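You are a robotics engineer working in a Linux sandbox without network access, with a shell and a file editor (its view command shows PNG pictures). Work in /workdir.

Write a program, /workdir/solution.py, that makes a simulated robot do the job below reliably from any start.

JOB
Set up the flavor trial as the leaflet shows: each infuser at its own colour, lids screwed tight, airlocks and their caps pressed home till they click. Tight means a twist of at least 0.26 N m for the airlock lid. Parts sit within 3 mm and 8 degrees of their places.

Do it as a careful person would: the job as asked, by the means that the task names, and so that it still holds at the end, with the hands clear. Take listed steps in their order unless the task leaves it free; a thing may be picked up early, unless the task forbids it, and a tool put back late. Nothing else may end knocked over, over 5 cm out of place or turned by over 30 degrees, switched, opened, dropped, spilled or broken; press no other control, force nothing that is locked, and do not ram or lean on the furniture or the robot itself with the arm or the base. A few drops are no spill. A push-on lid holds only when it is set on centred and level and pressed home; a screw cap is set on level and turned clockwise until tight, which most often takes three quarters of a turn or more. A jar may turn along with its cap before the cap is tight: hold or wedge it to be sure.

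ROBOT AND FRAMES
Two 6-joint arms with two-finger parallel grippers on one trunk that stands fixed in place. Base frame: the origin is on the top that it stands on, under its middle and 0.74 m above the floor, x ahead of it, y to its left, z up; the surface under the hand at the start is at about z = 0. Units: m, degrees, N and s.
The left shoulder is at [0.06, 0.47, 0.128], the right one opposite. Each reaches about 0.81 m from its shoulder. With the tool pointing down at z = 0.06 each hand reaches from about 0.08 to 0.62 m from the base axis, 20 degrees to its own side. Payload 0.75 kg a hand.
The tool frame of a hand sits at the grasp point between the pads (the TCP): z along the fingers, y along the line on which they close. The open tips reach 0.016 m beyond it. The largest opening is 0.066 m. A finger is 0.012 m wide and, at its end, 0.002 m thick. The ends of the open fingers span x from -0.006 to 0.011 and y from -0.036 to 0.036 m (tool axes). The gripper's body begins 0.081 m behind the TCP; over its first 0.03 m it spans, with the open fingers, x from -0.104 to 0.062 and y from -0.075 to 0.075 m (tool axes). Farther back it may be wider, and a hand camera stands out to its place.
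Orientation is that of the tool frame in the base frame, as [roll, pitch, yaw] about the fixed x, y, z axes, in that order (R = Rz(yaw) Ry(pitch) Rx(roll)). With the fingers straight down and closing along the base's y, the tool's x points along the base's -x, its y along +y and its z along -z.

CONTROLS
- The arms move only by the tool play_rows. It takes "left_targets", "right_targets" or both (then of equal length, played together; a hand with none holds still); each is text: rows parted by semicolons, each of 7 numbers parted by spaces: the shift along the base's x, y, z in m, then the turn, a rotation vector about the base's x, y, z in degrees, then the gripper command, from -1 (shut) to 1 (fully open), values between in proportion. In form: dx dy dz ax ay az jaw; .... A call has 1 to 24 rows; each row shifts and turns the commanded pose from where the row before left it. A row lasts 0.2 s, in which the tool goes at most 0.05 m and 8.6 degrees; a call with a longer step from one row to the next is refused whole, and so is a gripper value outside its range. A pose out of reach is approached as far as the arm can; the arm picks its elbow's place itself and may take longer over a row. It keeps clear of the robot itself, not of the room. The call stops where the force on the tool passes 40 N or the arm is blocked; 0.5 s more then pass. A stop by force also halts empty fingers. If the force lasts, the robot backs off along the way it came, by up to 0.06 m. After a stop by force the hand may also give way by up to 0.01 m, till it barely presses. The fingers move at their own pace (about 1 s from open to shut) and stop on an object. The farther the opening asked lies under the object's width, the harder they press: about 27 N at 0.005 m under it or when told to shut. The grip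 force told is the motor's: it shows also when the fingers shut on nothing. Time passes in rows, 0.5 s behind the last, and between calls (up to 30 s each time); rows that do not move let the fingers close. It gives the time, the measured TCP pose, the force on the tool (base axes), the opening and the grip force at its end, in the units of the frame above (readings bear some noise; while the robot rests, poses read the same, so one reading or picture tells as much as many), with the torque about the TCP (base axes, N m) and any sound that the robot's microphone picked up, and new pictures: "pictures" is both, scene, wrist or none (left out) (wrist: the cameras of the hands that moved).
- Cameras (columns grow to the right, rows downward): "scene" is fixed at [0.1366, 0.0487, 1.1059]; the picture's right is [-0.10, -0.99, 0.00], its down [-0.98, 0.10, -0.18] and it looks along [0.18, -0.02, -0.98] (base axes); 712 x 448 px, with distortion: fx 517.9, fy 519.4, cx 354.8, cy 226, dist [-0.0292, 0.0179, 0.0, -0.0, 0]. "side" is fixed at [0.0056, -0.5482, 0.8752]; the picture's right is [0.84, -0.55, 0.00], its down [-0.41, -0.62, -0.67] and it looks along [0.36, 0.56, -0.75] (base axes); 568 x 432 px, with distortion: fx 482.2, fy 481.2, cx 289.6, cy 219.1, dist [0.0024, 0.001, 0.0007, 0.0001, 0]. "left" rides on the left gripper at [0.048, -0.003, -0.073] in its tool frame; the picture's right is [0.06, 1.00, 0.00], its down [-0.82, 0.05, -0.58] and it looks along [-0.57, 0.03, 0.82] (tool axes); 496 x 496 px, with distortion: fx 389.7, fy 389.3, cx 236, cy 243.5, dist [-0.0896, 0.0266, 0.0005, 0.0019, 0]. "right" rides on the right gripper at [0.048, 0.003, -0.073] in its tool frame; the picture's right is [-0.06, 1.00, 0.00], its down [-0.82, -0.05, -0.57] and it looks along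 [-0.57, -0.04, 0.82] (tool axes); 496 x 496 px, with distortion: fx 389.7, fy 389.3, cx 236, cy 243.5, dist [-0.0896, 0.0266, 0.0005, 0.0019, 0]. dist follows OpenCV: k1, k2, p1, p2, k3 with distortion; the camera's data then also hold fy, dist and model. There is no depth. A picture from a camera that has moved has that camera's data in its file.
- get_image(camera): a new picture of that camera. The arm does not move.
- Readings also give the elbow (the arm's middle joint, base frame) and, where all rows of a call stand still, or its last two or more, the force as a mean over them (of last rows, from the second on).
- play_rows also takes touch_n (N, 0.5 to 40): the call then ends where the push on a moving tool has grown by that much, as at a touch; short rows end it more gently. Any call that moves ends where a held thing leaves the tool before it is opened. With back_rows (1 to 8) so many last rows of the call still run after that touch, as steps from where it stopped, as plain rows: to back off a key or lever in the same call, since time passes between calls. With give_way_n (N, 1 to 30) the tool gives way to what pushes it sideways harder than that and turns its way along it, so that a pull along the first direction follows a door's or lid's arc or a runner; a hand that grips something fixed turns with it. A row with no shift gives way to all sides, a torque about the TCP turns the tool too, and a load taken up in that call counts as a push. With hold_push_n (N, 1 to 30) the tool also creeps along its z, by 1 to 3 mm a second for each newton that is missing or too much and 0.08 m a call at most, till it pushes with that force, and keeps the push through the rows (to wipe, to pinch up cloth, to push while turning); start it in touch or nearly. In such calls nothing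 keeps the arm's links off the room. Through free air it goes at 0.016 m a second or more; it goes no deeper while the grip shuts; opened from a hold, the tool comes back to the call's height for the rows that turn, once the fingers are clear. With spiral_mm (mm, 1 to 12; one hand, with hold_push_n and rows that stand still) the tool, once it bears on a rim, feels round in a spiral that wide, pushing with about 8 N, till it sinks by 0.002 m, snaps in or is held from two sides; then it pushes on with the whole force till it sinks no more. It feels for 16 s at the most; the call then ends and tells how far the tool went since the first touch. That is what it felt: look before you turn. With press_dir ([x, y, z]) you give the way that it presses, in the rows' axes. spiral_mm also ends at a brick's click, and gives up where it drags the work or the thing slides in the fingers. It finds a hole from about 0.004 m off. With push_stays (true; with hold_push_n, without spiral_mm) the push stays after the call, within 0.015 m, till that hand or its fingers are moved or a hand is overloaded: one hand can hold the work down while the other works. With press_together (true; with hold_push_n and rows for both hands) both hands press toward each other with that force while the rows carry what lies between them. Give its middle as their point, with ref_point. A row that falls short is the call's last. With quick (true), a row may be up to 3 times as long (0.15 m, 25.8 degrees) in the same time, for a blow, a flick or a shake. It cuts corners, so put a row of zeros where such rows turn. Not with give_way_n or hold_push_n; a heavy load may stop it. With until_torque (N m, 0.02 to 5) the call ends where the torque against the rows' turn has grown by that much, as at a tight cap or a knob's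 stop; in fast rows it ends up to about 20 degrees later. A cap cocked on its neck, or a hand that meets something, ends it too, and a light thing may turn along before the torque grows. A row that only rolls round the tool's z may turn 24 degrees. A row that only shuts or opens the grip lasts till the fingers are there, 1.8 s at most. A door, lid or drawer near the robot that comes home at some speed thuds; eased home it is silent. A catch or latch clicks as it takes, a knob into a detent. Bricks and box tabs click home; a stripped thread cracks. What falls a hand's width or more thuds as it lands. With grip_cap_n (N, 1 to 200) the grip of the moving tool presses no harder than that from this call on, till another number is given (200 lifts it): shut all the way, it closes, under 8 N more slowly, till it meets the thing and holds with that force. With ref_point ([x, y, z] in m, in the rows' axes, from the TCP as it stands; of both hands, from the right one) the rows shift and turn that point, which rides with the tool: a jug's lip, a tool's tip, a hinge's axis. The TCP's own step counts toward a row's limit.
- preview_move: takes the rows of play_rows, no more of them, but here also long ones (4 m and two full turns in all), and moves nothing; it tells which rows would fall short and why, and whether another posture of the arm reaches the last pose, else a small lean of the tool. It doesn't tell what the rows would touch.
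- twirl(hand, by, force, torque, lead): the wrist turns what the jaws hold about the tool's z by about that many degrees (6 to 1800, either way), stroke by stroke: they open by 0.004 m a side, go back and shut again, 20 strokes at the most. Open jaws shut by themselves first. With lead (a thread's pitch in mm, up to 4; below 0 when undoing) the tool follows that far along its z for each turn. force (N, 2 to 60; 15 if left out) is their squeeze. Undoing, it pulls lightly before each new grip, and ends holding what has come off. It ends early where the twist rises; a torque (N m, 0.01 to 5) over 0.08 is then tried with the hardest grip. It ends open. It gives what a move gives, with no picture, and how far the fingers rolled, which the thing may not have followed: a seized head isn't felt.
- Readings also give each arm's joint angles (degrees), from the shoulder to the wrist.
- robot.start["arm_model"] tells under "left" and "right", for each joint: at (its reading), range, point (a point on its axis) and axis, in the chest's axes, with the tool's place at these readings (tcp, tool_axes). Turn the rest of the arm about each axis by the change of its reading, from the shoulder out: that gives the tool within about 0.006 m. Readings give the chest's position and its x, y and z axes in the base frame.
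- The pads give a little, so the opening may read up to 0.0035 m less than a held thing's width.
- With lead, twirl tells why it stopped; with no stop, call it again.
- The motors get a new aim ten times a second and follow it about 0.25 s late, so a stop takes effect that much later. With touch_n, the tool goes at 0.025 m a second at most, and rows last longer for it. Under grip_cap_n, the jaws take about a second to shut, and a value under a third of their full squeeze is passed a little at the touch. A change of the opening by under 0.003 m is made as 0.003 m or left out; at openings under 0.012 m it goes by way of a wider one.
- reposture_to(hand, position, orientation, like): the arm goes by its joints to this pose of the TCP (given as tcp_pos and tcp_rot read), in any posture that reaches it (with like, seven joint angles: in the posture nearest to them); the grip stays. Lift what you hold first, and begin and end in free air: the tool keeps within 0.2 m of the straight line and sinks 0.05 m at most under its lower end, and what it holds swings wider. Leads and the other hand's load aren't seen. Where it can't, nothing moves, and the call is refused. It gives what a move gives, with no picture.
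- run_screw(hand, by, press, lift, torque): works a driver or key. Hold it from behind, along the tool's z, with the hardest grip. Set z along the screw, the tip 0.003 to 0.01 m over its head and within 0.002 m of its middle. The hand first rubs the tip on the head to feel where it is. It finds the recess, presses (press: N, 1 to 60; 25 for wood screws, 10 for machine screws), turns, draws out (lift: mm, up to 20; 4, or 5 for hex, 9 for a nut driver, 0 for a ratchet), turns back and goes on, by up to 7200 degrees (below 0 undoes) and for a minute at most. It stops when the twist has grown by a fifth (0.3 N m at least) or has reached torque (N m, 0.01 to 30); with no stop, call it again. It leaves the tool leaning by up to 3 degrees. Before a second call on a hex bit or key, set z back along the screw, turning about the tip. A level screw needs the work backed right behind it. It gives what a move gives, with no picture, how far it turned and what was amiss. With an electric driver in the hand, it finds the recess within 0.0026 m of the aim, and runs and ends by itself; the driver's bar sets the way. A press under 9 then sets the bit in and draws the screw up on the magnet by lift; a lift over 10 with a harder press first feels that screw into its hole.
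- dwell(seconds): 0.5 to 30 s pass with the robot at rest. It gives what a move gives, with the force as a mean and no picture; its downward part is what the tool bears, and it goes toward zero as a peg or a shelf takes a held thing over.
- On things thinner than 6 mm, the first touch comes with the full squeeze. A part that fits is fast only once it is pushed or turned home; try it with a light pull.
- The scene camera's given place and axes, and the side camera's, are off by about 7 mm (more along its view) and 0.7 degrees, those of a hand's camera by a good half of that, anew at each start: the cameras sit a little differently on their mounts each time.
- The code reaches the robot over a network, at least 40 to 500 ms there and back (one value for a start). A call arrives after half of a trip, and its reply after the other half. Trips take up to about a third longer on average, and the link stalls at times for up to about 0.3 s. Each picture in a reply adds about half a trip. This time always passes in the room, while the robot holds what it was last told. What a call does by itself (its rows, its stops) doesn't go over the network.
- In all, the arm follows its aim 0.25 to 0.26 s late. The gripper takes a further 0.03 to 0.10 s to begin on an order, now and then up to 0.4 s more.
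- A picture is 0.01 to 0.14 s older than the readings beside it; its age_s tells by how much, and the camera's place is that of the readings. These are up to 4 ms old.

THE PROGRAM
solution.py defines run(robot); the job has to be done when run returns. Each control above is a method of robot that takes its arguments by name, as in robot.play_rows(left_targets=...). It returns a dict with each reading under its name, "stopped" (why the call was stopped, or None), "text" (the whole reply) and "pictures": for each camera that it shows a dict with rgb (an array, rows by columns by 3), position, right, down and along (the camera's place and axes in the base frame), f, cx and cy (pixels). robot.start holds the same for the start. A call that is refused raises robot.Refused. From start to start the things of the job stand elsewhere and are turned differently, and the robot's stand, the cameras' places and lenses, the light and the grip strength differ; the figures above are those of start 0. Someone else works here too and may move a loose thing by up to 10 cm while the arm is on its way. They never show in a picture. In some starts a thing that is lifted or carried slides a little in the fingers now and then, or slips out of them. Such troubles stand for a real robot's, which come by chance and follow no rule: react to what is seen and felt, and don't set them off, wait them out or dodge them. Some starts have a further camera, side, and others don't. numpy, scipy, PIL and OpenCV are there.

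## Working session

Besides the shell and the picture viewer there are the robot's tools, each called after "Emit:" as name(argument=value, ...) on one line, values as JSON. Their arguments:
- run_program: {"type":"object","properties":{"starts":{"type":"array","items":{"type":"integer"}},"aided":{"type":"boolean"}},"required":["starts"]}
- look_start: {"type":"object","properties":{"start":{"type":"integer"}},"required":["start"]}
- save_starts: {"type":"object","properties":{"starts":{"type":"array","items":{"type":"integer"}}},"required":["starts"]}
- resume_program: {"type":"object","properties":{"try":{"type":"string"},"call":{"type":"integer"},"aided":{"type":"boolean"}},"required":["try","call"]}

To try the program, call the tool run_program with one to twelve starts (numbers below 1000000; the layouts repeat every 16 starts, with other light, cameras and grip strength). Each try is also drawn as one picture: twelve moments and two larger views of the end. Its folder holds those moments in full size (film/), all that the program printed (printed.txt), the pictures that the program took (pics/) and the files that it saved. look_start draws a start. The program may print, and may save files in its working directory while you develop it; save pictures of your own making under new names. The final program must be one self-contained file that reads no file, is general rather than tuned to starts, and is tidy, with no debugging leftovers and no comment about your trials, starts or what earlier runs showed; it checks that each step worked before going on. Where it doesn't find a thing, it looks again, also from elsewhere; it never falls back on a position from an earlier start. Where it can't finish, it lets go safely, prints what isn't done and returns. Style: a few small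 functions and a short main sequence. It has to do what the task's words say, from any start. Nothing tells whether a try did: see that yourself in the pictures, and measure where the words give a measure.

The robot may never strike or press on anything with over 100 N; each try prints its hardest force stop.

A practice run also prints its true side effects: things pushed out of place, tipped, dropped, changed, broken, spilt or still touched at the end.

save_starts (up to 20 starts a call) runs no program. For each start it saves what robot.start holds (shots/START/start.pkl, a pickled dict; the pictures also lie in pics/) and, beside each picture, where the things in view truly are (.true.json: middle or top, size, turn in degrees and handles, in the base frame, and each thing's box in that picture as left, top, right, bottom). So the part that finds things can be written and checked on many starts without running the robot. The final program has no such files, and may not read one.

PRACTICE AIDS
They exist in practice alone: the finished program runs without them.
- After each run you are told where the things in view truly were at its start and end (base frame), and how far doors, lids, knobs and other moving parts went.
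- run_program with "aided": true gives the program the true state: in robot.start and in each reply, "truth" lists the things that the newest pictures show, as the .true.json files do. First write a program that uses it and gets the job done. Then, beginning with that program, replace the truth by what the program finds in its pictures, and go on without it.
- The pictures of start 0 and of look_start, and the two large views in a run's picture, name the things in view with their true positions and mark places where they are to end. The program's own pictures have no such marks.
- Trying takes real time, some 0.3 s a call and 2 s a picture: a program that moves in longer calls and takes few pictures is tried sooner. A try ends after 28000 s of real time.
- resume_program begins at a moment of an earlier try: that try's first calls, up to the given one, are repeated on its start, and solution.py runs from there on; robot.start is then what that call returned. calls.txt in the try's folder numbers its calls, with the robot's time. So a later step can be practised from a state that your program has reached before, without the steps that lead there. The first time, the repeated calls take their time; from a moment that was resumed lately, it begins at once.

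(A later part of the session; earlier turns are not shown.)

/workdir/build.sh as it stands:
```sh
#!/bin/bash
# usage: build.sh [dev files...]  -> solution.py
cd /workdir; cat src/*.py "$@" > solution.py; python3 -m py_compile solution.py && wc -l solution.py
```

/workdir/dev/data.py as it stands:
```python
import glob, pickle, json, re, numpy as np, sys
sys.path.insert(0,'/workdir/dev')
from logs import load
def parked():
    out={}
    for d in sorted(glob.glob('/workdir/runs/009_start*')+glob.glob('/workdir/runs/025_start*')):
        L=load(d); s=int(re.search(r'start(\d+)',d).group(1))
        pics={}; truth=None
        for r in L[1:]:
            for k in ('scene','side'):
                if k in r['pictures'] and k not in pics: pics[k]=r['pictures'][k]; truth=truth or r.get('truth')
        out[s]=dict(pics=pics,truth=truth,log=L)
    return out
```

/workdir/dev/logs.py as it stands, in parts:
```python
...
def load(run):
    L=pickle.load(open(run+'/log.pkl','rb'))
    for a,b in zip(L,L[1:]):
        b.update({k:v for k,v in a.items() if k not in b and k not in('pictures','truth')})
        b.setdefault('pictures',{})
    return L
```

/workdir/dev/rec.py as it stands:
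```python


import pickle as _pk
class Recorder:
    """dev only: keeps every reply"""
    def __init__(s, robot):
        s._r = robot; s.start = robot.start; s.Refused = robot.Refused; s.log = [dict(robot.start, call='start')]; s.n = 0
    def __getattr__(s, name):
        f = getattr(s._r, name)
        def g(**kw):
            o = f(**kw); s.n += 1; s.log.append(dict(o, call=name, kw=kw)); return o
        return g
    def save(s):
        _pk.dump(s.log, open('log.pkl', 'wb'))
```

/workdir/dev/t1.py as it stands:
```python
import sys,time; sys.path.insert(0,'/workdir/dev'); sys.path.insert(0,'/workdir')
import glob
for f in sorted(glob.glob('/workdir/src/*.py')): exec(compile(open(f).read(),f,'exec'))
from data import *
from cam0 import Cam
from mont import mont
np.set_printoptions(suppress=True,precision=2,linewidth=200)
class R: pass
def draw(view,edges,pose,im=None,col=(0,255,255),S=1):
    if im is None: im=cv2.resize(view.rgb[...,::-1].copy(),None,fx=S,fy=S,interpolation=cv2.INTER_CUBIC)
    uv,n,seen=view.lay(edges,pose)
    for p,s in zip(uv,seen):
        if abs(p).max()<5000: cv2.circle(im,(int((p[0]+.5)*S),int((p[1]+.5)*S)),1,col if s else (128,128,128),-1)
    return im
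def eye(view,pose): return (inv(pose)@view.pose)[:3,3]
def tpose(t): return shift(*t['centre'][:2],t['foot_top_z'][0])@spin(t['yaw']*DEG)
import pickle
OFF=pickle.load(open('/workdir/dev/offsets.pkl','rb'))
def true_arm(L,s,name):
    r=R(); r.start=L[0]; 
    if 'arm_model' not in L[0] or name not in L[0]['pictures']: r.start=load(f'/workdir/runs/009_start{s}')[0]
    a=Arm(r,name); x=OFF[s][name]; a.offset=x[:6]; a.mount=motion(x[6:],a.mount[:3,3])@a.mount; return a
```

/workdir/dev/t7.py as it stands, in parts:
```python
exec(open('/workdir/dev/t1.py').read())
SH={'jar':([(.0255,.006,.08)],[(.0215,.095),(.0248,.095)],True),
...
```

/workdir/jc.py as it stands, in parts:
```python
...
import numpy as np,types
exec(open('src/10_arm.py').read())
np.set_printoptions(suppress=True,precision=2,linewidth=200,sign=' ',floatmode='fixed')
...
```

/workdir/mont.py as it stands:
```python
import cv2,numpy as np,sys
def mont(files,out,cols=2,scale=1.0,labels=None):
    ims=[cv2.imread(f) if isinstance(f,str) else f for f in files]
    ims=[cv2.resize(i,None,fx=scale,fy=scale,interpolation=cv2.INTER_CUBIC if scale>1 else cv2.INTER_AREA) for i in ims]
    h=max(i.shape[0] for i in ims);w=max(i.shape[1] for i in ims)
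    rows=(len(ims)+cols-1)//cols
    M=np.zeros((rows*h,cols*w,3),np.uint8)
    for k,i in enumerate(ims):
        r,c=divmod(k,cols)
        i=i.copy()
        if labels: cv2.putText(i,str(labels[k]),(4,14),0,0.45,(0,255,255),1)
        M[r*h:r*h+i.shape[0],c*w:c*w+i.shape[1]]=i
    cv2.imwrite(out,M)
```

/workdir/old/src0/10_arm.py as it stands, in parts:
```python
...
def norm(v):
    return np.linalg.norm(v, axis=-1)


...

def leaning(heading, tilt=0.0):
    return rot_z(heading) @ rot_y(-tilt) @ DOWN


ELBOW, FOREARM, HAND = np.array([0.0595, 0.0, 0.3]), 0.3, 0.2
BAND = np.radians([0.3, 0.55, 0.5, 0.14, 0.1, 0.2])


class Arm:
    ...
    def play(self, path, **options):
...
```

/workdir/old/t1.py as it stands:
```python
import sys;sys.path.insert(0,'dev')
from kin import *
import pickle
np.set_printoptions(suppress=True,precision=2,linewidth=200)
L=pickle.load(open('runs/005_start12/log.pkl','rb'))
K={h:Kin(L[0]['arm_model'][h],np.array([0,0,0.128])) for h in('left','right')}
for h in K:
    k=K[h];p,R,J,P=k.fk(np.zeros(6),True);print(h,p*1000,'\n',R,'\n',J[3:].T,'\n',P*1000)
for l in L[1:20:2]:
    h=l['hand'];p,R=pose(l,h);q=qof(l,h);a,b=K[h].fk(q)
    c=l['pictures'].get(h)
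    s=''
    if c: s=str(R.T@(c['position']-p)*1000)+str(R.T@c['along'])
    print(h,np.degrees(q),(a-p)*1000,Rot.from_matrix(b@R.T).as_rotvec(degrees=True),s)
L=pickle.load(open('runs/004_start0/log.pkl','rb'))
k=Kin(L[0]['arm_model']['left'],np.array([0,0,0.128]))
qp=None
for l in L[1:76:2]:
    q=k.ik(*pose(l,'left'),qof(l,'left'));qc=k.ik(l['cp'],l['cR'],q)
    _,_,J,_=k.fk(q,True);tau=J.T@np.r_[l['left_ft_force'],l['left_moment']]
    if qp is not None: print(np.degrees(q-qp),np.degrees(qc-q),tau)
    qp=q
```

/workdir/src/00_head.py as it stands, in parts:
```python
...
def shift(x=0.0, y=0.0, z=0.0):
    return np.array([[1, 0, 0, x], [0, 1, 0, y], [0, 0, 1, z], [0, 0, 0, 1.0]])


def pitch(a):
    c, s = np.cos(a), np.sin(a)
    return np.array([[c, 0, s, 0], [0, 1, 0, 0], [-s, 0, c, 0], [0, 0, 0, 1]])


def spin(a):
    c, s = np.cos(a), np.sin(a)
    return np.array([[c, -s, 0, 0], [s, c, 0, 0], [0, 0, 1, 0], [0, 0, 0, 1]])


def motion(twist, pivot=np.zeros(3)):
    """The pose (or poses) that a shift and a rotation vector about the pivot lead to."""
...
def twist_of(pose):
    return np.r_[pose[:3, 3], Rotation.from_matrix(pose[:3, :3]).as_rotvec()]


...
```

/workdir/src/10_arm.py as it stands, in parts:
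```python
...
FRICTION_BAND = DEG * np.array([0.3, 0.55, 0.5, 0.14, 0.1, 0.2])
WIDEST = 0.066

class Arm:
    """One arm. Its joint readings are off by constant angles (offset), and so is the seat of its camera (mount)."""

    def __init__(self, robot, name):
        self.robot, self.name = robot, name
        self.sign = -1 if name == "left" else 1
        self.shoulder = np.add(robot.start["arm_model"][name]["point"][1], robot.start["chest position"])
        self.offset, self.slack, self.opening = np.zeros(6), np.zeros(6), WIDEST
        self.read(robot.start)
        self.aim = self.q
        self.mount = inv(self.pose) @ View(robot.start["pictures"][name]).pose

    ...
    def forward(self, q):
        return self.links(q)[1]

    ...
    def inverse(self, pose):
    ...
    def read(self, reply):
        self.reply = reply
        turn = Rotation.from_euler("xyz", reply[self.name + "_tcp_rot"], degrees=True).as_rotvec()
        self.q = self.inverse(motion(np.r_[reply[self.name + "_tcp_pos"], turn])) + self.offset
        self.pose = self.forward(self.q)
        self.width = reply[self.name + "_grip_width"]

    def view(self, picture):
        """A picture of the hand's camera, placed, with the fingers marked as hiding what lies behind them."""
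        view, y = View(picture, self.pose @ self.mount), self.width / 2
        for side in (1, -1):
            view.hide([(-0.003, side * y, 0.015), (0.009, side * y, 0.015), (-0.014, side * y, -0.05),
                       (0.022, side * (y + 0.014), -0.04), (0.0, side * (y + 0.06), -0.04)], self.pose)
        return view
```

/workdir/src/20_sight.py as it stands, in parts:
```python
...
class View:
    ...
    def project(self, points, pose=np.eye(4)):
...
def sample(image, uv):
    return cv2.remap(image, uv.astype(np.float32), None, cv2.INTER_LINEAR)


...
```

View /workdir/v/a.png

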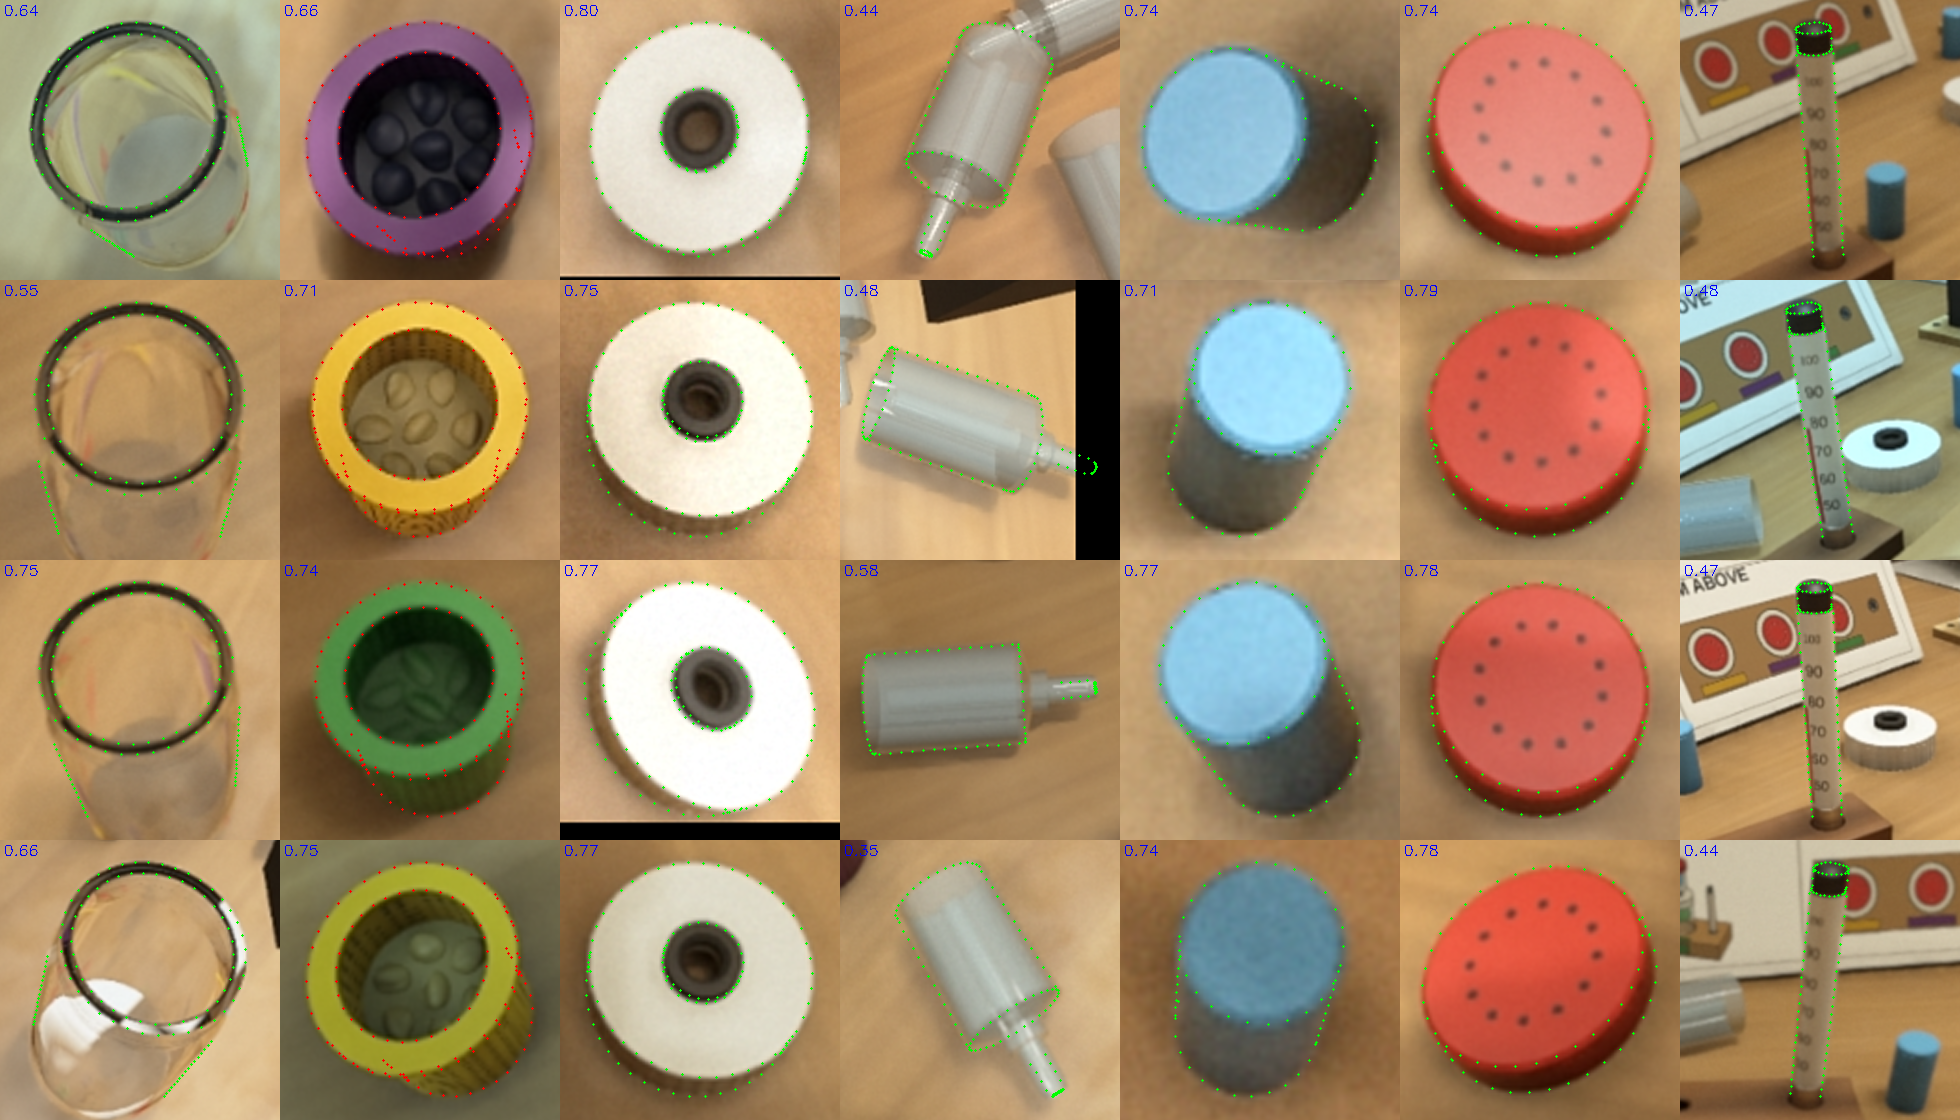

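```bash
cd /workdir
cat dev/e9.py dev/e10.py dev/e11.py dev/e12.py dev/e13.py | cut -c1-260; grep -n -i 'heard' runs/02[1-4]*/printed.txt | cut -c1-250 | head; python3 - <<'EOF'
import pickle
L=pickle.load(open('/workdir/runs/017_start16/log.pkl','rb'));print(list(L[-2].keys()), list(L[3].keys()))
EOF
```

```text
def run(robot):
    robot = Recorder(robot); L, R = setup(robot); rng = np.random.default_rng(1)
    for a in (L, R):
        a.play(a.line(np.r_[a.pos[:2] * 0.7 + a.shoulder[:2] * 0.3, 0.3], a.tool))
    for a in (L, R):
        s = a.sign
        for p, hd, tilt in (((.33, .03), 50, 0), ((.33, -.04), 60, 25), ((.2, .2), 20, 0), ((.45, .3), 0, 0), ((.3, .1), 140, 40), ((.25, .05), -20, 10), ((.33, .15), 60, 0)):
            G = np.array([p[0], -s * p[1], 0.2]); tool = leaning(s * r(hd), r(tilt))
            a.aim = a.q; a.play(a.swing(a.inverse(G, tool))); E = [a.pos - G]
            goal = a.inverse(G, tool); onward = a.inverse(G - 0.015 * UP, tool) - goal
            back = goal - np.where(onward < -1e-3, -1, 1) * np.radians(0.35)
            for k in range(3):
                a.aim = a.q if k < 2 else (a.q + goal) / 2
                a.play([back, back, (back + goal) / 2, goal]); E.append(a.pos - G)
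            for k in range(3):
                G = G - UP * 0.01; slide(a, G, tool, 0.004); E.append(a.pos - G)
            E = np.array(E) * 1000; print('lat', norm(E[:, :2]), 'z', E[:, 2])
        a.play(a.line(np.r_[a.pos[:2], 0.3], a.tool)); park(a)
def lower(a, G, tool, zs, **kw):
    for z in zs:
        slide(a, G + UP * z, tool, 0.005, **kw); note(a, f'down {z}', G)
def carry(a, G, tool, hover, high):
    a.aim = a.q; slide(a, np.r_[a.pos[:2], high]); a.play(a.swing(a.inverse(np.r_[G[:2], high], tool)))
    slide(a, G + UP * (hover + 0.008), tool); settle(a, G + UP * hover, tool); note(a, 'hover', G)
def run(robot):
    robot = Recorder(robot); L, R = setup(robot); S = robot.start
    for a in (L, R):
        a.play(a.line(np.r_[a.pos[:2] * 0.7 + a.shoulder[:2] * 0.3, 0.3], a.tool))
    H = things(S, 'holder')[0]; P = pocket(H, 2)
    a = R; j = np.array([0.13, 0.026, 0]); tool = leaning(r(70))
    goto(a, np.array([0.2, -0.1, 0.22]), tool, 0)
    p, t = pick(a, j + UP * 0.08, tool)
    hold = t.T @ (j - p); hold[1] = 0
    tool = leaning(r(50)); G = P - tool @ hold
    carry(a, G, tool, 0.042, 0.16); lower(a, G, tool, (0.026, 0.005))
    jaw(a, 0.066); slide(a, a.pos + UP * 0.08); goto(a, np.array([0.25, -0.3, 0.25]), leaning(r(30)), 0)
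    a = L; j = np.array([0.343, 0.323, 0.0455]); tool = leaning(r(-30), r(20)); g = np.array([0.002, 0, 0.009])
    p, t = pick(a, j - tool @ g, tool); pic(a)
    hold = t.T @ (j - p); hold[1] = 0
    tool = leaning(r(-60), r(20)); G = P + UP * 0.1045 - tool @ hold
    carry(a, G, tool, 0.052, 0.18); pic(a); show(pic(a, 'side'), 'mint'); lower(a, G, tool, (0.035, 0.015, 0.008, 0.004, 0, -0.004)); pic(a)
    jaw(a, 0.066); slide(a, a.pos + UP * 0.06); show(pic(a), 'mint', 'jar'); goto(a, np.array([0.25, 0.3, 0.25]), leaning(r(-30)), 0)
    a = R; j = np.array([0.337, -0.193, 0]); tool = leaning(r(45))
    p, t = pick(a, j + UP * 0.0215, tool); pic(a)
    hold = t.T @ (j - p); hold[1] = 0
    tool = leaning(r(-40)); G = P + UP * 0.1 - tool @ hold
    carry(a, G, tool, 0.014, 0.16); pic(a); show(pic(a, 'side'), 'lid'); lower(a, G, tool, (0.004, 0, -0.004, -0.008)); show(pic(a), 'lid')
    pickle.dump([(b.aim, b.slack, b.jaw) for b in (L, R)], open('/workdir/dev/state.pkl', 'wb'))
    robot.save()
def run(robot):
    robot = Recorder(robot); L, R = setup(robot); S = robot.start
    P = np.array([0.3337, -0.0317, 0]); a = R; tool = leaning(r(45))
    hold, _ = fetch(a, 'lid', [0.232, -0.248], tool, 0, g=(0, 0, 0.0205)); pic(a)
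    tool = leaning(r(150)); G = P + UP * 0.1 - tool @ hold
    carry(a, G, tool, 0.014, 0.16); pic(a); lower(a, G, tool, (0.004, 0, -0.004, -0.008, -0.012)); show(pic(a, 'side'), 'lid')
    for k in range(12):
        a.play([a.aim + [0, 0, 0, 0, 0, r(7 * i)] for i in (1, 2, 3)]); note(a, f'q6 {np.degrees(a.q[5]):.1f}', G)
        if k % 6 == 5: t = pic(a, 'side'); print([(x['name'][-3:], x['centre'], x['yaw'], x['tilt']) for x in (near(t, 'lid', P), near(t, 'trial jar', P))])
    robot.save()
def run(robot):
    robot = Recorder(robot); L, R = setup(robot); S = robot.start
    a = R; slide(a, a.pos + UP * 0.04)
    goto(a, np.array([0.25, -0.3, 0.25]), leaning(r(30)), 0)
    a = L; hd = r(232); s = np.array([np.cos(hd), np.sin(hd), 0]); tool = leaning(hd, r(48))
    c = np.array([0.484, 0.2, 0.018]) - s * 0.017
    print(np.degrees(a.inverse(c, tool)))
    hold, up = fetch(a, 'body', c + s * 0.017, tool, 0.018, g=tool.T @ (s * 0.017) + [0.002, 0, 0.003]); pic(a)
    axis = -a.tool.T @ s; tip = hold - axis * 0.039
    P = np.array([0.329, -0.034, 0.115]); best = None
    for h in range(0, 360, 10):
        tool = leaning(r(h), r(-42)); G = P - tool @ tip; q = np.degrees(a.inverse(G, tool))
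        if norm(G - 0.2 * tool[:, 2] - a.shoulder) < 0.58 and abs(q[5]) < 165 and (best is None or abs(q[5]) < best[0]): best = abs(q[5]), tool
    tool = best[1]; tool = turn(np.cross(tool @ axis, UP)) @ tool; G = P - tool @ tip
    carry(a, G, tool, 0.01, 0.21); pic(a); show(pic(a, 'side'), 'body'); lower(a, G, tool, (0, -0.005, -0.01, -0.015, -0.02, -0.025, -0.03, -0.035, -0.04)); show(pic(a, 'side'), 'body')
    a.play([a.q]); jaw(a, 0.05); a.aim = a.q; slide(a, a.pos - tool[:, 2] * 0.04 + UP * 0.02); show(pic(a), 'body')
def run(robot):
    robot = Recorder(robot); L, R = setup(robot); S = robot.start
    a = L; a.jaw = -1
    slide(a, a.pos + UP * 0.03); jaw(a, 0.05); a.aim = a.q; slide(a, a.pos - a.tool[:, 2] * 0.04 + UP * 0.03); t = pic(a); show(t, 'body')
    P = np.r_[near(t, 'body', a.pos)['centre'][:2], 0]
    slide(a, a.pos + UP * 0.06); goto(a, np.array([0.25, 0.3, 0.28]), leaning(r(-30)), 0)
    a = R; tool = leaning(r(37), r(18)); g = (0.002, 0, 0.012)
    hold, up = fetch(a, 'bell', [0.479, -0.149], tool, 0.033, width=0.04, g=g); pic(a)
    tool = leaning(r(58), r(18)); G = P + UP * (0.176 + 0.033) - tool @ hold; print(norm(G - 0.2 * tool[:, 2] - a.shoulder))
    carry(a, G, tool, 0.008, 0.26); pic(a); lower(a, G, tool, (-0.005, -0.015, -0.024, -0.028)); show(pic(a, 'side'), 'bell')
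    jaw(a, 0.027); a.aim = a.q; slide(a, a.pos + UP * 0.03); show(pic(a), 'bell'); jaw(a, 0.066)
    goto(a, np.array([0.25, -0.2, 0.22]), leaning(r(50)), 0); park(a)
    a = L; tool = leaning(r(-55), r(20)); g = (0.002, 0, 0.010)
    hold, up = fetch(a, 'cap', [0.235, 0.197], tool, 0.010, g=g); pic(a)
    tool = leaning(r(-62), r(20)); G = P + UP * (0.176 + 0.010) - tool @ hold
    carry(a, G, tool, 0.008, 0.26); pic(a); lower(a, G, tool, (0, -0.004, -0.008, -0.012, -0.016, -0.02)); show(pic(a, 'side'), 'cap')
    a.play([a.q]); jaw(a, 0.06); a.aim = a.q; slide(a, a.pos + UP * 0.03); show(pic(a), 'cap')
    jaw(a, 0); tool = leaning(r(-62), r(15)); G = P + UP * 0.18 - tool @ [0.002, 0, 0.016]; settle(a, G + UP * 0.012, tool); lower(a, G, tool, (0, -0.01, -0.02, -0.028, -0.034, -0.04)); show(pic(a, 'side'), 'cap')
    slide(a, G + UP * 0.04, tool); jaw(a, 0.066); pic(a); goto(a, np.array([0.25, 0.3, 0.28]), leaning(r(-30)), 0)
    a = R; tool = leaning(r(47), r(22)); g = (0.002, 0, 0.003); goto(a, np.array([0.35, -0.25, 0.26]), tool, 0)
    hold, up = fetch(a, 'thermo', [0.455, -0.05], tool, 0.115, width=0.04, g=g); pic(a); H = things(pic(a, 'side'), 'holder')[0]
    P = np.array([*H['centre'][:2], 0]) + rot_z(r(H['yaw'])) @ [0.1393, 0.0042, 0]
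    tool = leaning(r(95), r(22)); G = P + UP * 0.112 - tool @ hold
    carry(a, G, tool, 0.042, 0.18); pic(a); lower(a, G, tool, (0.03, 0.02, 0.01, 0.005, 0, -0.005)); a.play([a.q]); jaw(a, 0.04); slide(a, a.pos - tool[:, 2] * 0.05); show(pic(a), 'thermo')
runs/022_start16/printed.txt:2:[2] press: pos [ 1.3  0.5 -1.7] F [-0.4 -5.6 22.5] M [41. 14. 11.] w 34.2 g 30.0 heard: snap
runs/024_start16/printed.txt:33:[71] down -0.04: pos [ 0.8 -0.3  0.4] F [ 3.3 -5.6 22.7] M [ 28.  14. -12.] w 0.0 g 23.8 heard: snap
['stopped', 'text', 't', 'left_tcp_pos', 'left_tcp_rot', 'left_ft_force', 'left_moment', 'left_grip_width', 'left_gripper_force', 'left_joint angles', 'left_elbow', 'right_tcp_pos', 'right_tcp_rot', 'right_ft_force', 'right_moment', 'right_grip_width', 'right_gripper_force', 'right_joint angles', 'right_elbow', "right joints allow a turn about the tool's z of", 'chest position', 'chest axes', 'truth', 'pictures', 'call', 'kw'] ['stopped', 'text', 't', 'left_tcp_pos', 'left_tcp_rot', 'left_ft_force', 'left_moment', 'left_grip_width', 'left_gripper_force', 'left_joint angles', 'left_elbow', 'right_tcp_pos', 'right_tcp_rot', 'right_ft_force', 'right_moment', 'right_grip_width', 'right_gripper_force', 'right_joint angles', 'right_elbow', "right joints allow a turn about the tool's z of", 'chest position', 'chest axes', 'truth', 'pictures', 'call', 'kw']
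```

```bash
cd /workdir; cut -c1-170 runs/020_start16/printed.txt | head -50; cut -c1-200 runs/022_start16/printed.txt | head -30
```

```text
[('lid', [0.329, -0.033, 0.103], -74.0, 0), ('jar', [0.329, -0.033, 0.056], 50.0, 0)]
[10] grip 0.12: pos [ -1.1  -0.3 122. ] F [ 0.1 -1.9  4.7] M [-7.  8. 14.] w 55.4 g 31.1 
[13] grip 0.112: pos [ -1.4  -0.9 112.8] F [-1.4 -3.7  2.3] M [ 9. -3. -2.] w 54.2 g 31.0 
[16] grip 0.104: pos [ -1.3  -0.8 105.6] F [-0.4 -1.   4.2] M [-2.  7. -5.] w 54.2 g 30.7 
[19] grip 0.096: pos [-1.4 -1.3 97.7] F [0.2 0.1 5.4] M [-5.  9. -1.] w 52.5 g 31.1 
[22] grip 0.088: pos [-1.2 -2.  88.6] F [0.4 0.  3.3] M [ 8.  2. -7.] w 52.2 g 30.8 
[29] grip: pos [-1.6 -1.8 -0.5] F [ -5.8 -10.    0.1] M [20. -9.  8.] w 54.2 g 31.4 
[32] q6 -9.9 lag 0.1: pos [-0.2 -0.7 -1.1] F [-1.2 -4.1 12.9] M [ 5.  4. 35.] w 54.2 g 30.7 
[34] q6 2.1 lag 0.1: pos [ 0.8 -0.9 -2.6] F [ 2.6  1.3 19.9] M [-21.  15.  43.] w 54.2 g 31.5 
[36] q6 14.2 lag 0.0: pos [ 1.  -0.6 -8.4] F [-1.5 -5.9 17.9] M [ 4. 12. 45.] w 52.5 g 30.5 
[38] q6 26.5 lag -0.2: pos [ 2.  -0.8 -8.6] F [ -3.3 -10.9  20.9] M [11.  4. 52.] w 52.5 g 30.7 
[('lid', [0.329, -0.033, 0.103], -122.0, 0), ('jar', [0.329, -0.033, 0.056], 3.0, 0)]
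[40] eased: pos [ 0.7 -0.  -8. ] F [-0.1 -0.4 -4.4] M [26. -3.  4.] w 52.5 g 30.6 
[41] open: pos [ 0.2 -1.6 -7. ] F [-0.3 -3.  -5.1] M [12.  2. 13.] w 66.1 g 0.0 
[('lid', [0.329, -0.034, 0.103], -122.0, 0), ('jar', [0.329, -0.034, 0.056], 3.0, 0)]
[1] press: pos [ 0.4  0.1 -0.3] F [ 0.7 -4.2 19.5] M [22. 10.  7.] w 34.2 g 29.9 
[2] press: pos [ 1.3  0.5 -1.7] F [-0.4 -5.6 22.5] M [41. 14. 11.] w 34.2 g 30.0 heard: snap
[3] press: pos [ 2.   0.4 -4.8] F [-0.2 -3.5 25. ] M [53. 12.  6.] w 34.2 g 30.9 
[4] press: pos [ 2.2  0.3 -9.1] F [-1.8  0.1 23.8] M [51. 12.  9.] w 34.2 g 30.5 
[5] press: pos [  2.8   0.4 -15.3] F [-0.3  0.4 24.7] M [51. 12.  9.] w 34.2 g 30.3 
[6] press: pos [  3.7   0.4 -16.3] F [-0.2 -5.3 30.1] M [70. 16. 15.] w 34.2 g 30.0 
    airlock body [0.407, 0.162, 0.018] yaw -157.0 tilt 90 [0.0, 0.036]
    airlock body [0.331, -0.034, 0.136] yaw -159.0 tilt 1 [0.097, 0.176]
t: 290.5
left_tcp_pos: [0.3231, -0.0407, 0.1382]
left_tcp_rot: [175.5, -46.0, 10.8]
left_ft_force: [-0.2, -5.3, 30.1]
left_moment: [0.7, 0.16, 0.15]
left_grip_width: 0.0342
left_gripper_force: 30.0
left_joint angles: [77.1, 40.1, 0.0, 58.1, -46.8, 78.4, -85.5]
left_elbow: [0.113, 0.2371, 0.319]
right_tcp_pos: [0.2434, -0.2971, 0.2648]
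right_tcp_rot: [176.9, -0.5, -152.9]
right_ft_force: [1.9, 1.9, 0.3]
right_moment: [-0.04, 0.01, -0.04]
right_grip_width: 0.0661
right_gripper_force: 0.1
right_joint angles: [40.8, -20.1, 0.0, 103.6, 3.2, 96.3, 14.0]
right_elbow: [0.0239, -0.5009, 0.4301]
left joints allow a turn about the tool's z of: [90.0, -260.0]
chest position: [0.0002, 0.0001, 0.128]
chest axes: [[1.0, 0.0, 0.0003], [0.0, 1.0, 0.0], [-0.0003, 0.0, 1.0]]
```

```bash
cd /workdir; python3 - <<'EOF'
s=open('src/10_arm.py').read()
a=s.index('    def view(self')
s=s[:a]+'''    def play(self, path):
        """Leads the joints through the path, allowing for their friction. Gives the reason if the robot stopped short."""
        q, rows = self.aim, []
        pose = self.forward(q + self.slack - self.offset)
        for goal in path:
            self.slack += (np.sign(goal - q) * FRICTION_BAND - self.slack) * np.minimum(abs(goal - q) / (0.3 * DEG), 1)
            q, before, pose = goal, pose, self.forward(goal + self.slack - self.offset)
            step = np.r_[(pose - before)[:3, 3], twist_of(pose @ inv(before))[3:] / DEG]
            n = int(max(norm(step[:3]) / 0.049, norm(step[3:]) / 8.5)) + 1
            rows += [" ".join(f"{v:.5f}" for v in [*step / n, 2 * self.opening / WIDEST - 1])] * n
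        self.heard = ""
        for k in range(0, len(rows), 24):
            self.read(self.robot.play_rows(**{self.name + "_targets": ";".join(rows[k:k + 24])}))
            self.heard += " ".join(line for line in self.reply["text"].splitlines() if line.startswith("heard"))
            if self.reply["stopped"]:
                break
        self.aim = self.q if self.reply["stopped"] else q
        return self.reply["stopped"]

    def line(self, pose, step=0.03, start=None):
        """The joint path that takes the tool straight to a pose."""
        start = self.forward(self.aim) if start is None else start
        way = twist_of(inv(start) @ pose)
        n = int(max(norm(way[:3]) / step, norm(way[3:]) / 0.12)) + 1
        return [self.inverse(start @ motion(way * k / n)) for k in range(1, n + 1)]

    def swing(self, q, start=None):
        """The joint path that turns all joints evenly."""
        start = self.aim if start is None else start
        n = int((abs(q - start) / [0.07, 0.07, 0.07, 0.12, 0.12, 0.13]).max()) + 1
        return [start + (q - start) * k / n for k in range(1, n + 1)]

    def settle(self, pose, within=0.7 * MM, tries=4):
        """Corrects what the soft joints leave, coming in from the side from which the tool will go on down."""
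        goal = self.inverse(pose)
        back = goal - np.where(self.inverse(shift(z=-0.015) @ pose) - goal < -1e-3, -1, 1) * 0.35 * DEG
        for k in range(tries):
            self.aim = self.q if k < 2 else (self.q + goal) / 2
            self.play([back, back, (back + goal) / 2, goal])
            if norm((self.pose - pose)[:3, 3] * [1, 1, 0.4]) < within:
                break

    def grip(self, opening):
        self.opening = min(opening, WIDEST)
        self.play([self.aim])

'''+s[a:].replace('''    def view(self, picture):
        """A picture of the hand's camera, placed, with the fingers marked as hiding what lies behind them."""
''','''    def view(self, picture=None):
        """A picture of the hand's camera, with the fingers marked as hiding what lies behind them."""
        picture = picture or self.robot.get_image(camera=self.name)["pictures"][self.name]
''')
s=s.replace("self.offset, self.slack, self.opening = np.zeros(6), np.zeros(6), WIDEST","self.offset, self.slack, self.opening, self.heard = np.zeros(6), np.zeros(6), WIDEST, \"\"")
s=s.replace('''

class Arm:''','''

def leaning(heading, tilt=0.0):
    """The tool pointing down, leant by tilt toward the heading, which is also the way that its camera looks."""
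    return spin(heading) @ pitch(np.pi - tilt)


class Arm:''')
open('src/10_arm.py','w').write(s)
EOF
cat > dev/e15.py <<'EOF'
import pickle
def run(robot):
    robot = Recorder(robot); off=pickle.load(open('/workdir/dev/offsets.pkl','rb'))[16]
    L,R = Arm(robot,'left'), Arm(robot,'right')
    for a in (L,R):
        a.offset=off[a.name][:6]; a.read(robot.start); a.aim=a.q
        a.play(a.line(shift(z=0.27-a.pose[2,3])@a.pose))
    R.play(R.swing(R.inverse(shift(.25,-.17,.2)@leaning(90*DEG,50*DEG))))
    for h in (0,-90):
        P=shift(.25,.03,.19)@leaning(h*DEG); L.play(L.swing(L.inverse(P))); L.settle(P); print((L.pose-P)[:3,3]); R.view()
        if h==0: L.grip(0); R.view(); L.grip(.066)
    robot.save()
EOF
./build.sh dev/rec.py dev/e15.py
```

```text
481 solution.py
```

Emit:
run_program(starts=[16], aided=true)

```text
start 16: the program ran to its end; ended at 28 s after 17 calls; force stops 0; side effects: none; picture: runs/026_start16/film.png
truly, at the start (base frame, m): jar holder middle [0.33, 0.04, 0.017], turned -90.0 degrees; trial jar middle [0.13, 0.026, 0.048], turned -160.0 degrees; ginger infuser middle [0.456, 0.291, 0.024], turned 6.0 degrees; airlock bell middle [0.479, -0.149, 0.019], turned 88.0 degrees; trial jar middle [0.384, 0.421, 0.048], turned -169.0 degrees; berry infuser middle [0.279, 0.444, 0.024], turned 23.0 degrees; airlock bell middle [0.524, -0.013, 0.019], turned 76.0 degrees; trial jar middle [0.489, 0.406, 0.048], turned -41.0 degrees; mint infuser middle [0.343, 0.323, 0.024], turned -74.0 degrees; airlock bell middle [0.092, -0.085, 0.019], turned 157.0 degrees; stick thermometer middle [0.455, -0.05, 0.067], turned -90.0 degrees; airlock lid middle [0.232, -0.248, 0.011], turned 132.0 degrees; airlock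 body middle [0.407, 0.162, 0.018], turned -157.0 degrees; airlock cap middle [0.235, 0.197, 0.006], turned 169.0 degrees; airlock lid middle [0.337, -0.193, 0.011], turned -29.0 degrees; airlock body middle [0.484, 0.2, 0.018], turned 142.0 degrees
truly, at the end (base frame, m): jar holder middle [0.33, 0.04, 0.017], turned -90.0 degrees; trial jar middle [0.13, 0.026, 0.048], turned -160.0 degrees; ginger infuser middle [0.456, 0.291, 0.024], turned 6.0 degrees; airlock bell middle [0.479, -0.149, 0.019], turned 88.0 degrees; trial jar middle [0.384, 0.421, 0.048], turned -169.0 degrees; berry infuser middle [0.279, 0.444, 0.024], turned 23.0 degrees; airlock bell middle [0.524, -0.013, 0.019], turned 76.0 degrees; trial jar middle [0.489, 0.406, 0.048], turned -41.0 degrees; mint infuser middle [0.343, 0.323, 0.024], turned -74.0 degrees; airlock bell middle [0.092, -0.085, 0.019], turned 157.0 degrees; stick thermometer middle [0.455, -0.05, 0.067], turned -90.0 degrees; airlock lid middle [0.232, -0.248, 0.011], turned 132.0 degrees; airlock body middle [0.407, 0.162, 0.018], turned -157.0 degrees; airlock cap middle [0.235, 0.197, 0.006], turned 169.0 degrees; airlock lid middle [0.337, -0.193, 0.011], turned -29.0 degrees; airlock body middle [0.484, 0.2, 0.018], turned 142.0 degrees
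[0.00053176 0.00030216 0.00013861]
[ 1.13784951e-03 -1.97885633e-04 -4.18913532e-05]
```

```bash
cd /workdir; cat > dev/t9.py <<'EOF'
exec(open('/workdir/dev/t1.py').read())
L=load('runs/026_start16'); A=[true_arm(L,16,n) for n in('left','right')]; ims=[]
for k,rep in enumerate([x for x in L[1:] if 'right' in x['pictures']]):
    for a in A:a.read(rep)
    v=A[1].view(rep['pictures']['right']); S=5
    u,z=np.meshgrid(np.arange(-.06,.06,.001/S),np.arange(-.12,.03,.001/S))
    # plane through tool axis facing the camera
    if k<2:   # camera looks along closing axis -> plane x-z at near finger
        P=np.stack([u,0*u+np.sign(eye(v,A[0].pose)[1])*(A[0].width/2+.002),z],-1)
    else: P=np.stack([0*u+.003,u,z],-1)
    im=sample(v.rgb,v.project(P,A[0].pose)); im=(255*(im/255.)**.55).astype(np.uint8)[...,::-1].copy()
    for t in range(-120,31,10): cv2.line(im,(0,(t+120)*S),(600,(t+120)*S),(0,160,0),1); cv2.putText(im,str(t),(0,(t+120)*S),0,.4,(0,255,255))
    for t in range(-60,61,10): cv2.line(im,((t+60)*S,0),((t+60)*S,750),(0,160,0),1); cv2.putText(im,str(t),((t+60)*S,745),0,.4,(0,255,255))
    ims.append(im)
mont(ims,'v/a.png',cols=3)
EOF
python3 dev/t9.py
```

```text
(no output)
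```

View /workdir/v/a.png

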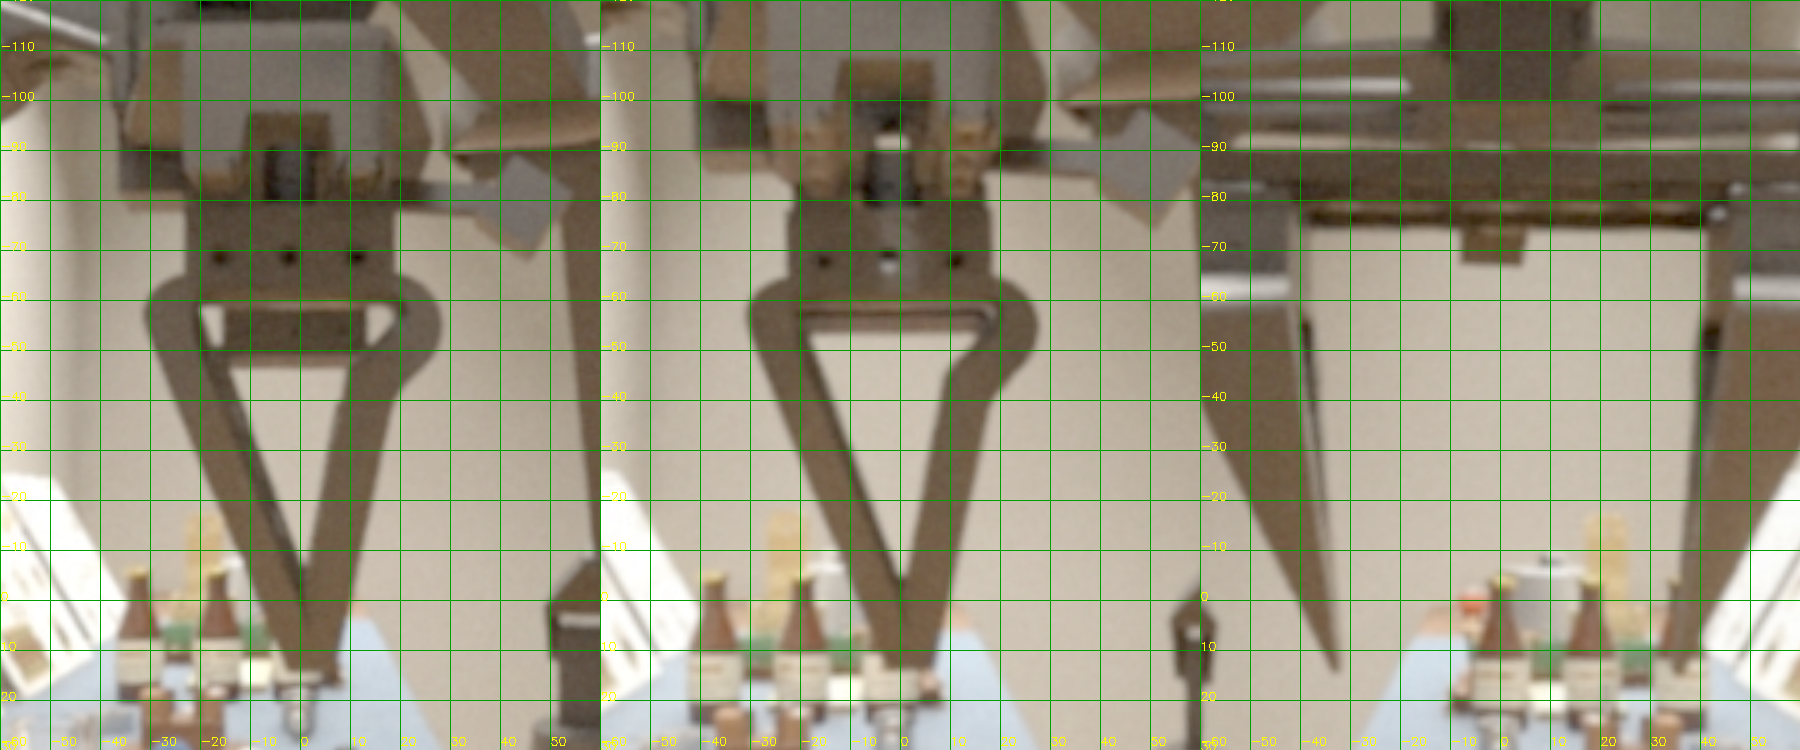

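```bash
cd /workdir; cat > dev/t10.py <<'EOF'
exec(open('/workdir/dev/t1.py').read())
ims=[]
for s,name,k in((16,'right',2),(19,'right',2),(23,'right',2),(23,'left',2),(23,'left',3),(23,'right',3),(23,'right',1),(23,'left',5)):
    L=load(f'runs/009_start{s}');a=true_arm(L,s,name);rep=[x for x in L[1:] if name in x['pictures']][k];a.read(rep);v=a.view(rep['pictures'][name])
    t=[t for t in L[0]['truth'] if 'thermo' in t['name']][0];S=3
    u,w=np.meshgrid(np.arange(-.22,.05,.001/S),np.arange(.04,-.08,-.001/S))
    P=shift(*t['centre'][:2],.022)@spin(t['yaw']*DEG)
    im=sample(v.rgb,v.project(np.stack([u,w,0*u],-1),P))[...,::-1].copy()
    if len(ims)<2:
      for x in range(-220,51,10): cv2.line(im,((x+220)*S,0),((x+220)*S,360),(0,160,0),1); cv2.putText(im,str(x//10),((x+220)*S,355),0,.35,(0,255,255))
      for y in range(-80,41,10): cv2.line(im,(0,(40-y)*S),(810,(40-y)*S),(0,160,0),1)
      ims.append(im)
    else:
      b=[t for t in L[0]['truth'] if 'body' in t['name'] and t['tilt']!=90]; 
      if not b: b=[dict(centre=[.41,.02,.03])]
      uv=v.project(b[0]['centre']); M=np.array([[3,0,200-3*uv[0]],[0,3,180-3*uv[1]]]); ims.append(cv2.warpAffine(v.rgb[...,::-1],M,(400,360),flags=cv2.INTER_CUBIC)[::-1,::-1])
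print([t for t in L[0]['truth'] if 'body' in t['name'] or 'holder' in t['name'] or 'thermo' in t['name']])
cv2.imwrite('v/a.png',np.vstack([np.hstack(ims[:2])[:,:1600],np.hstack(ims[2:6])]))
EOF
python3 dev/t10.py
```

```text
[{'name': 'jar holder', 'centre': [0.335, 0.007, 0.017], 'size': [0.33, 0.084, 0.034], 'yaw': -90.0, 'tilt': 0, 'foot_top_z': [0.0, 0.034]}, {'name': 'stick thermometer', 'centre': [0.473, -0.107, 0.067], 'size': [0.014, 0.014, 0.128], 'yaw': -89.0, 'tilt': 0, 'foot_top_z': [0.003, 0.131]}, {'name': 'airlock body', 'centre': [0.418, -0.029, 0.026], 'size': [0.036, 0.036, 0.078], 'yaw': 25.0, 'tilt': 54, 'foot_top_z': [-0.015, 0.066]}, {'name': 'airlock body', 'centre': [0.368, 0.278, 0.018], 'size': [0.036, 0.036, 0.078], 'yaw': -144.0, 'tilt': 90, 'foot_top_z': [0.0, 0.036]}]
```

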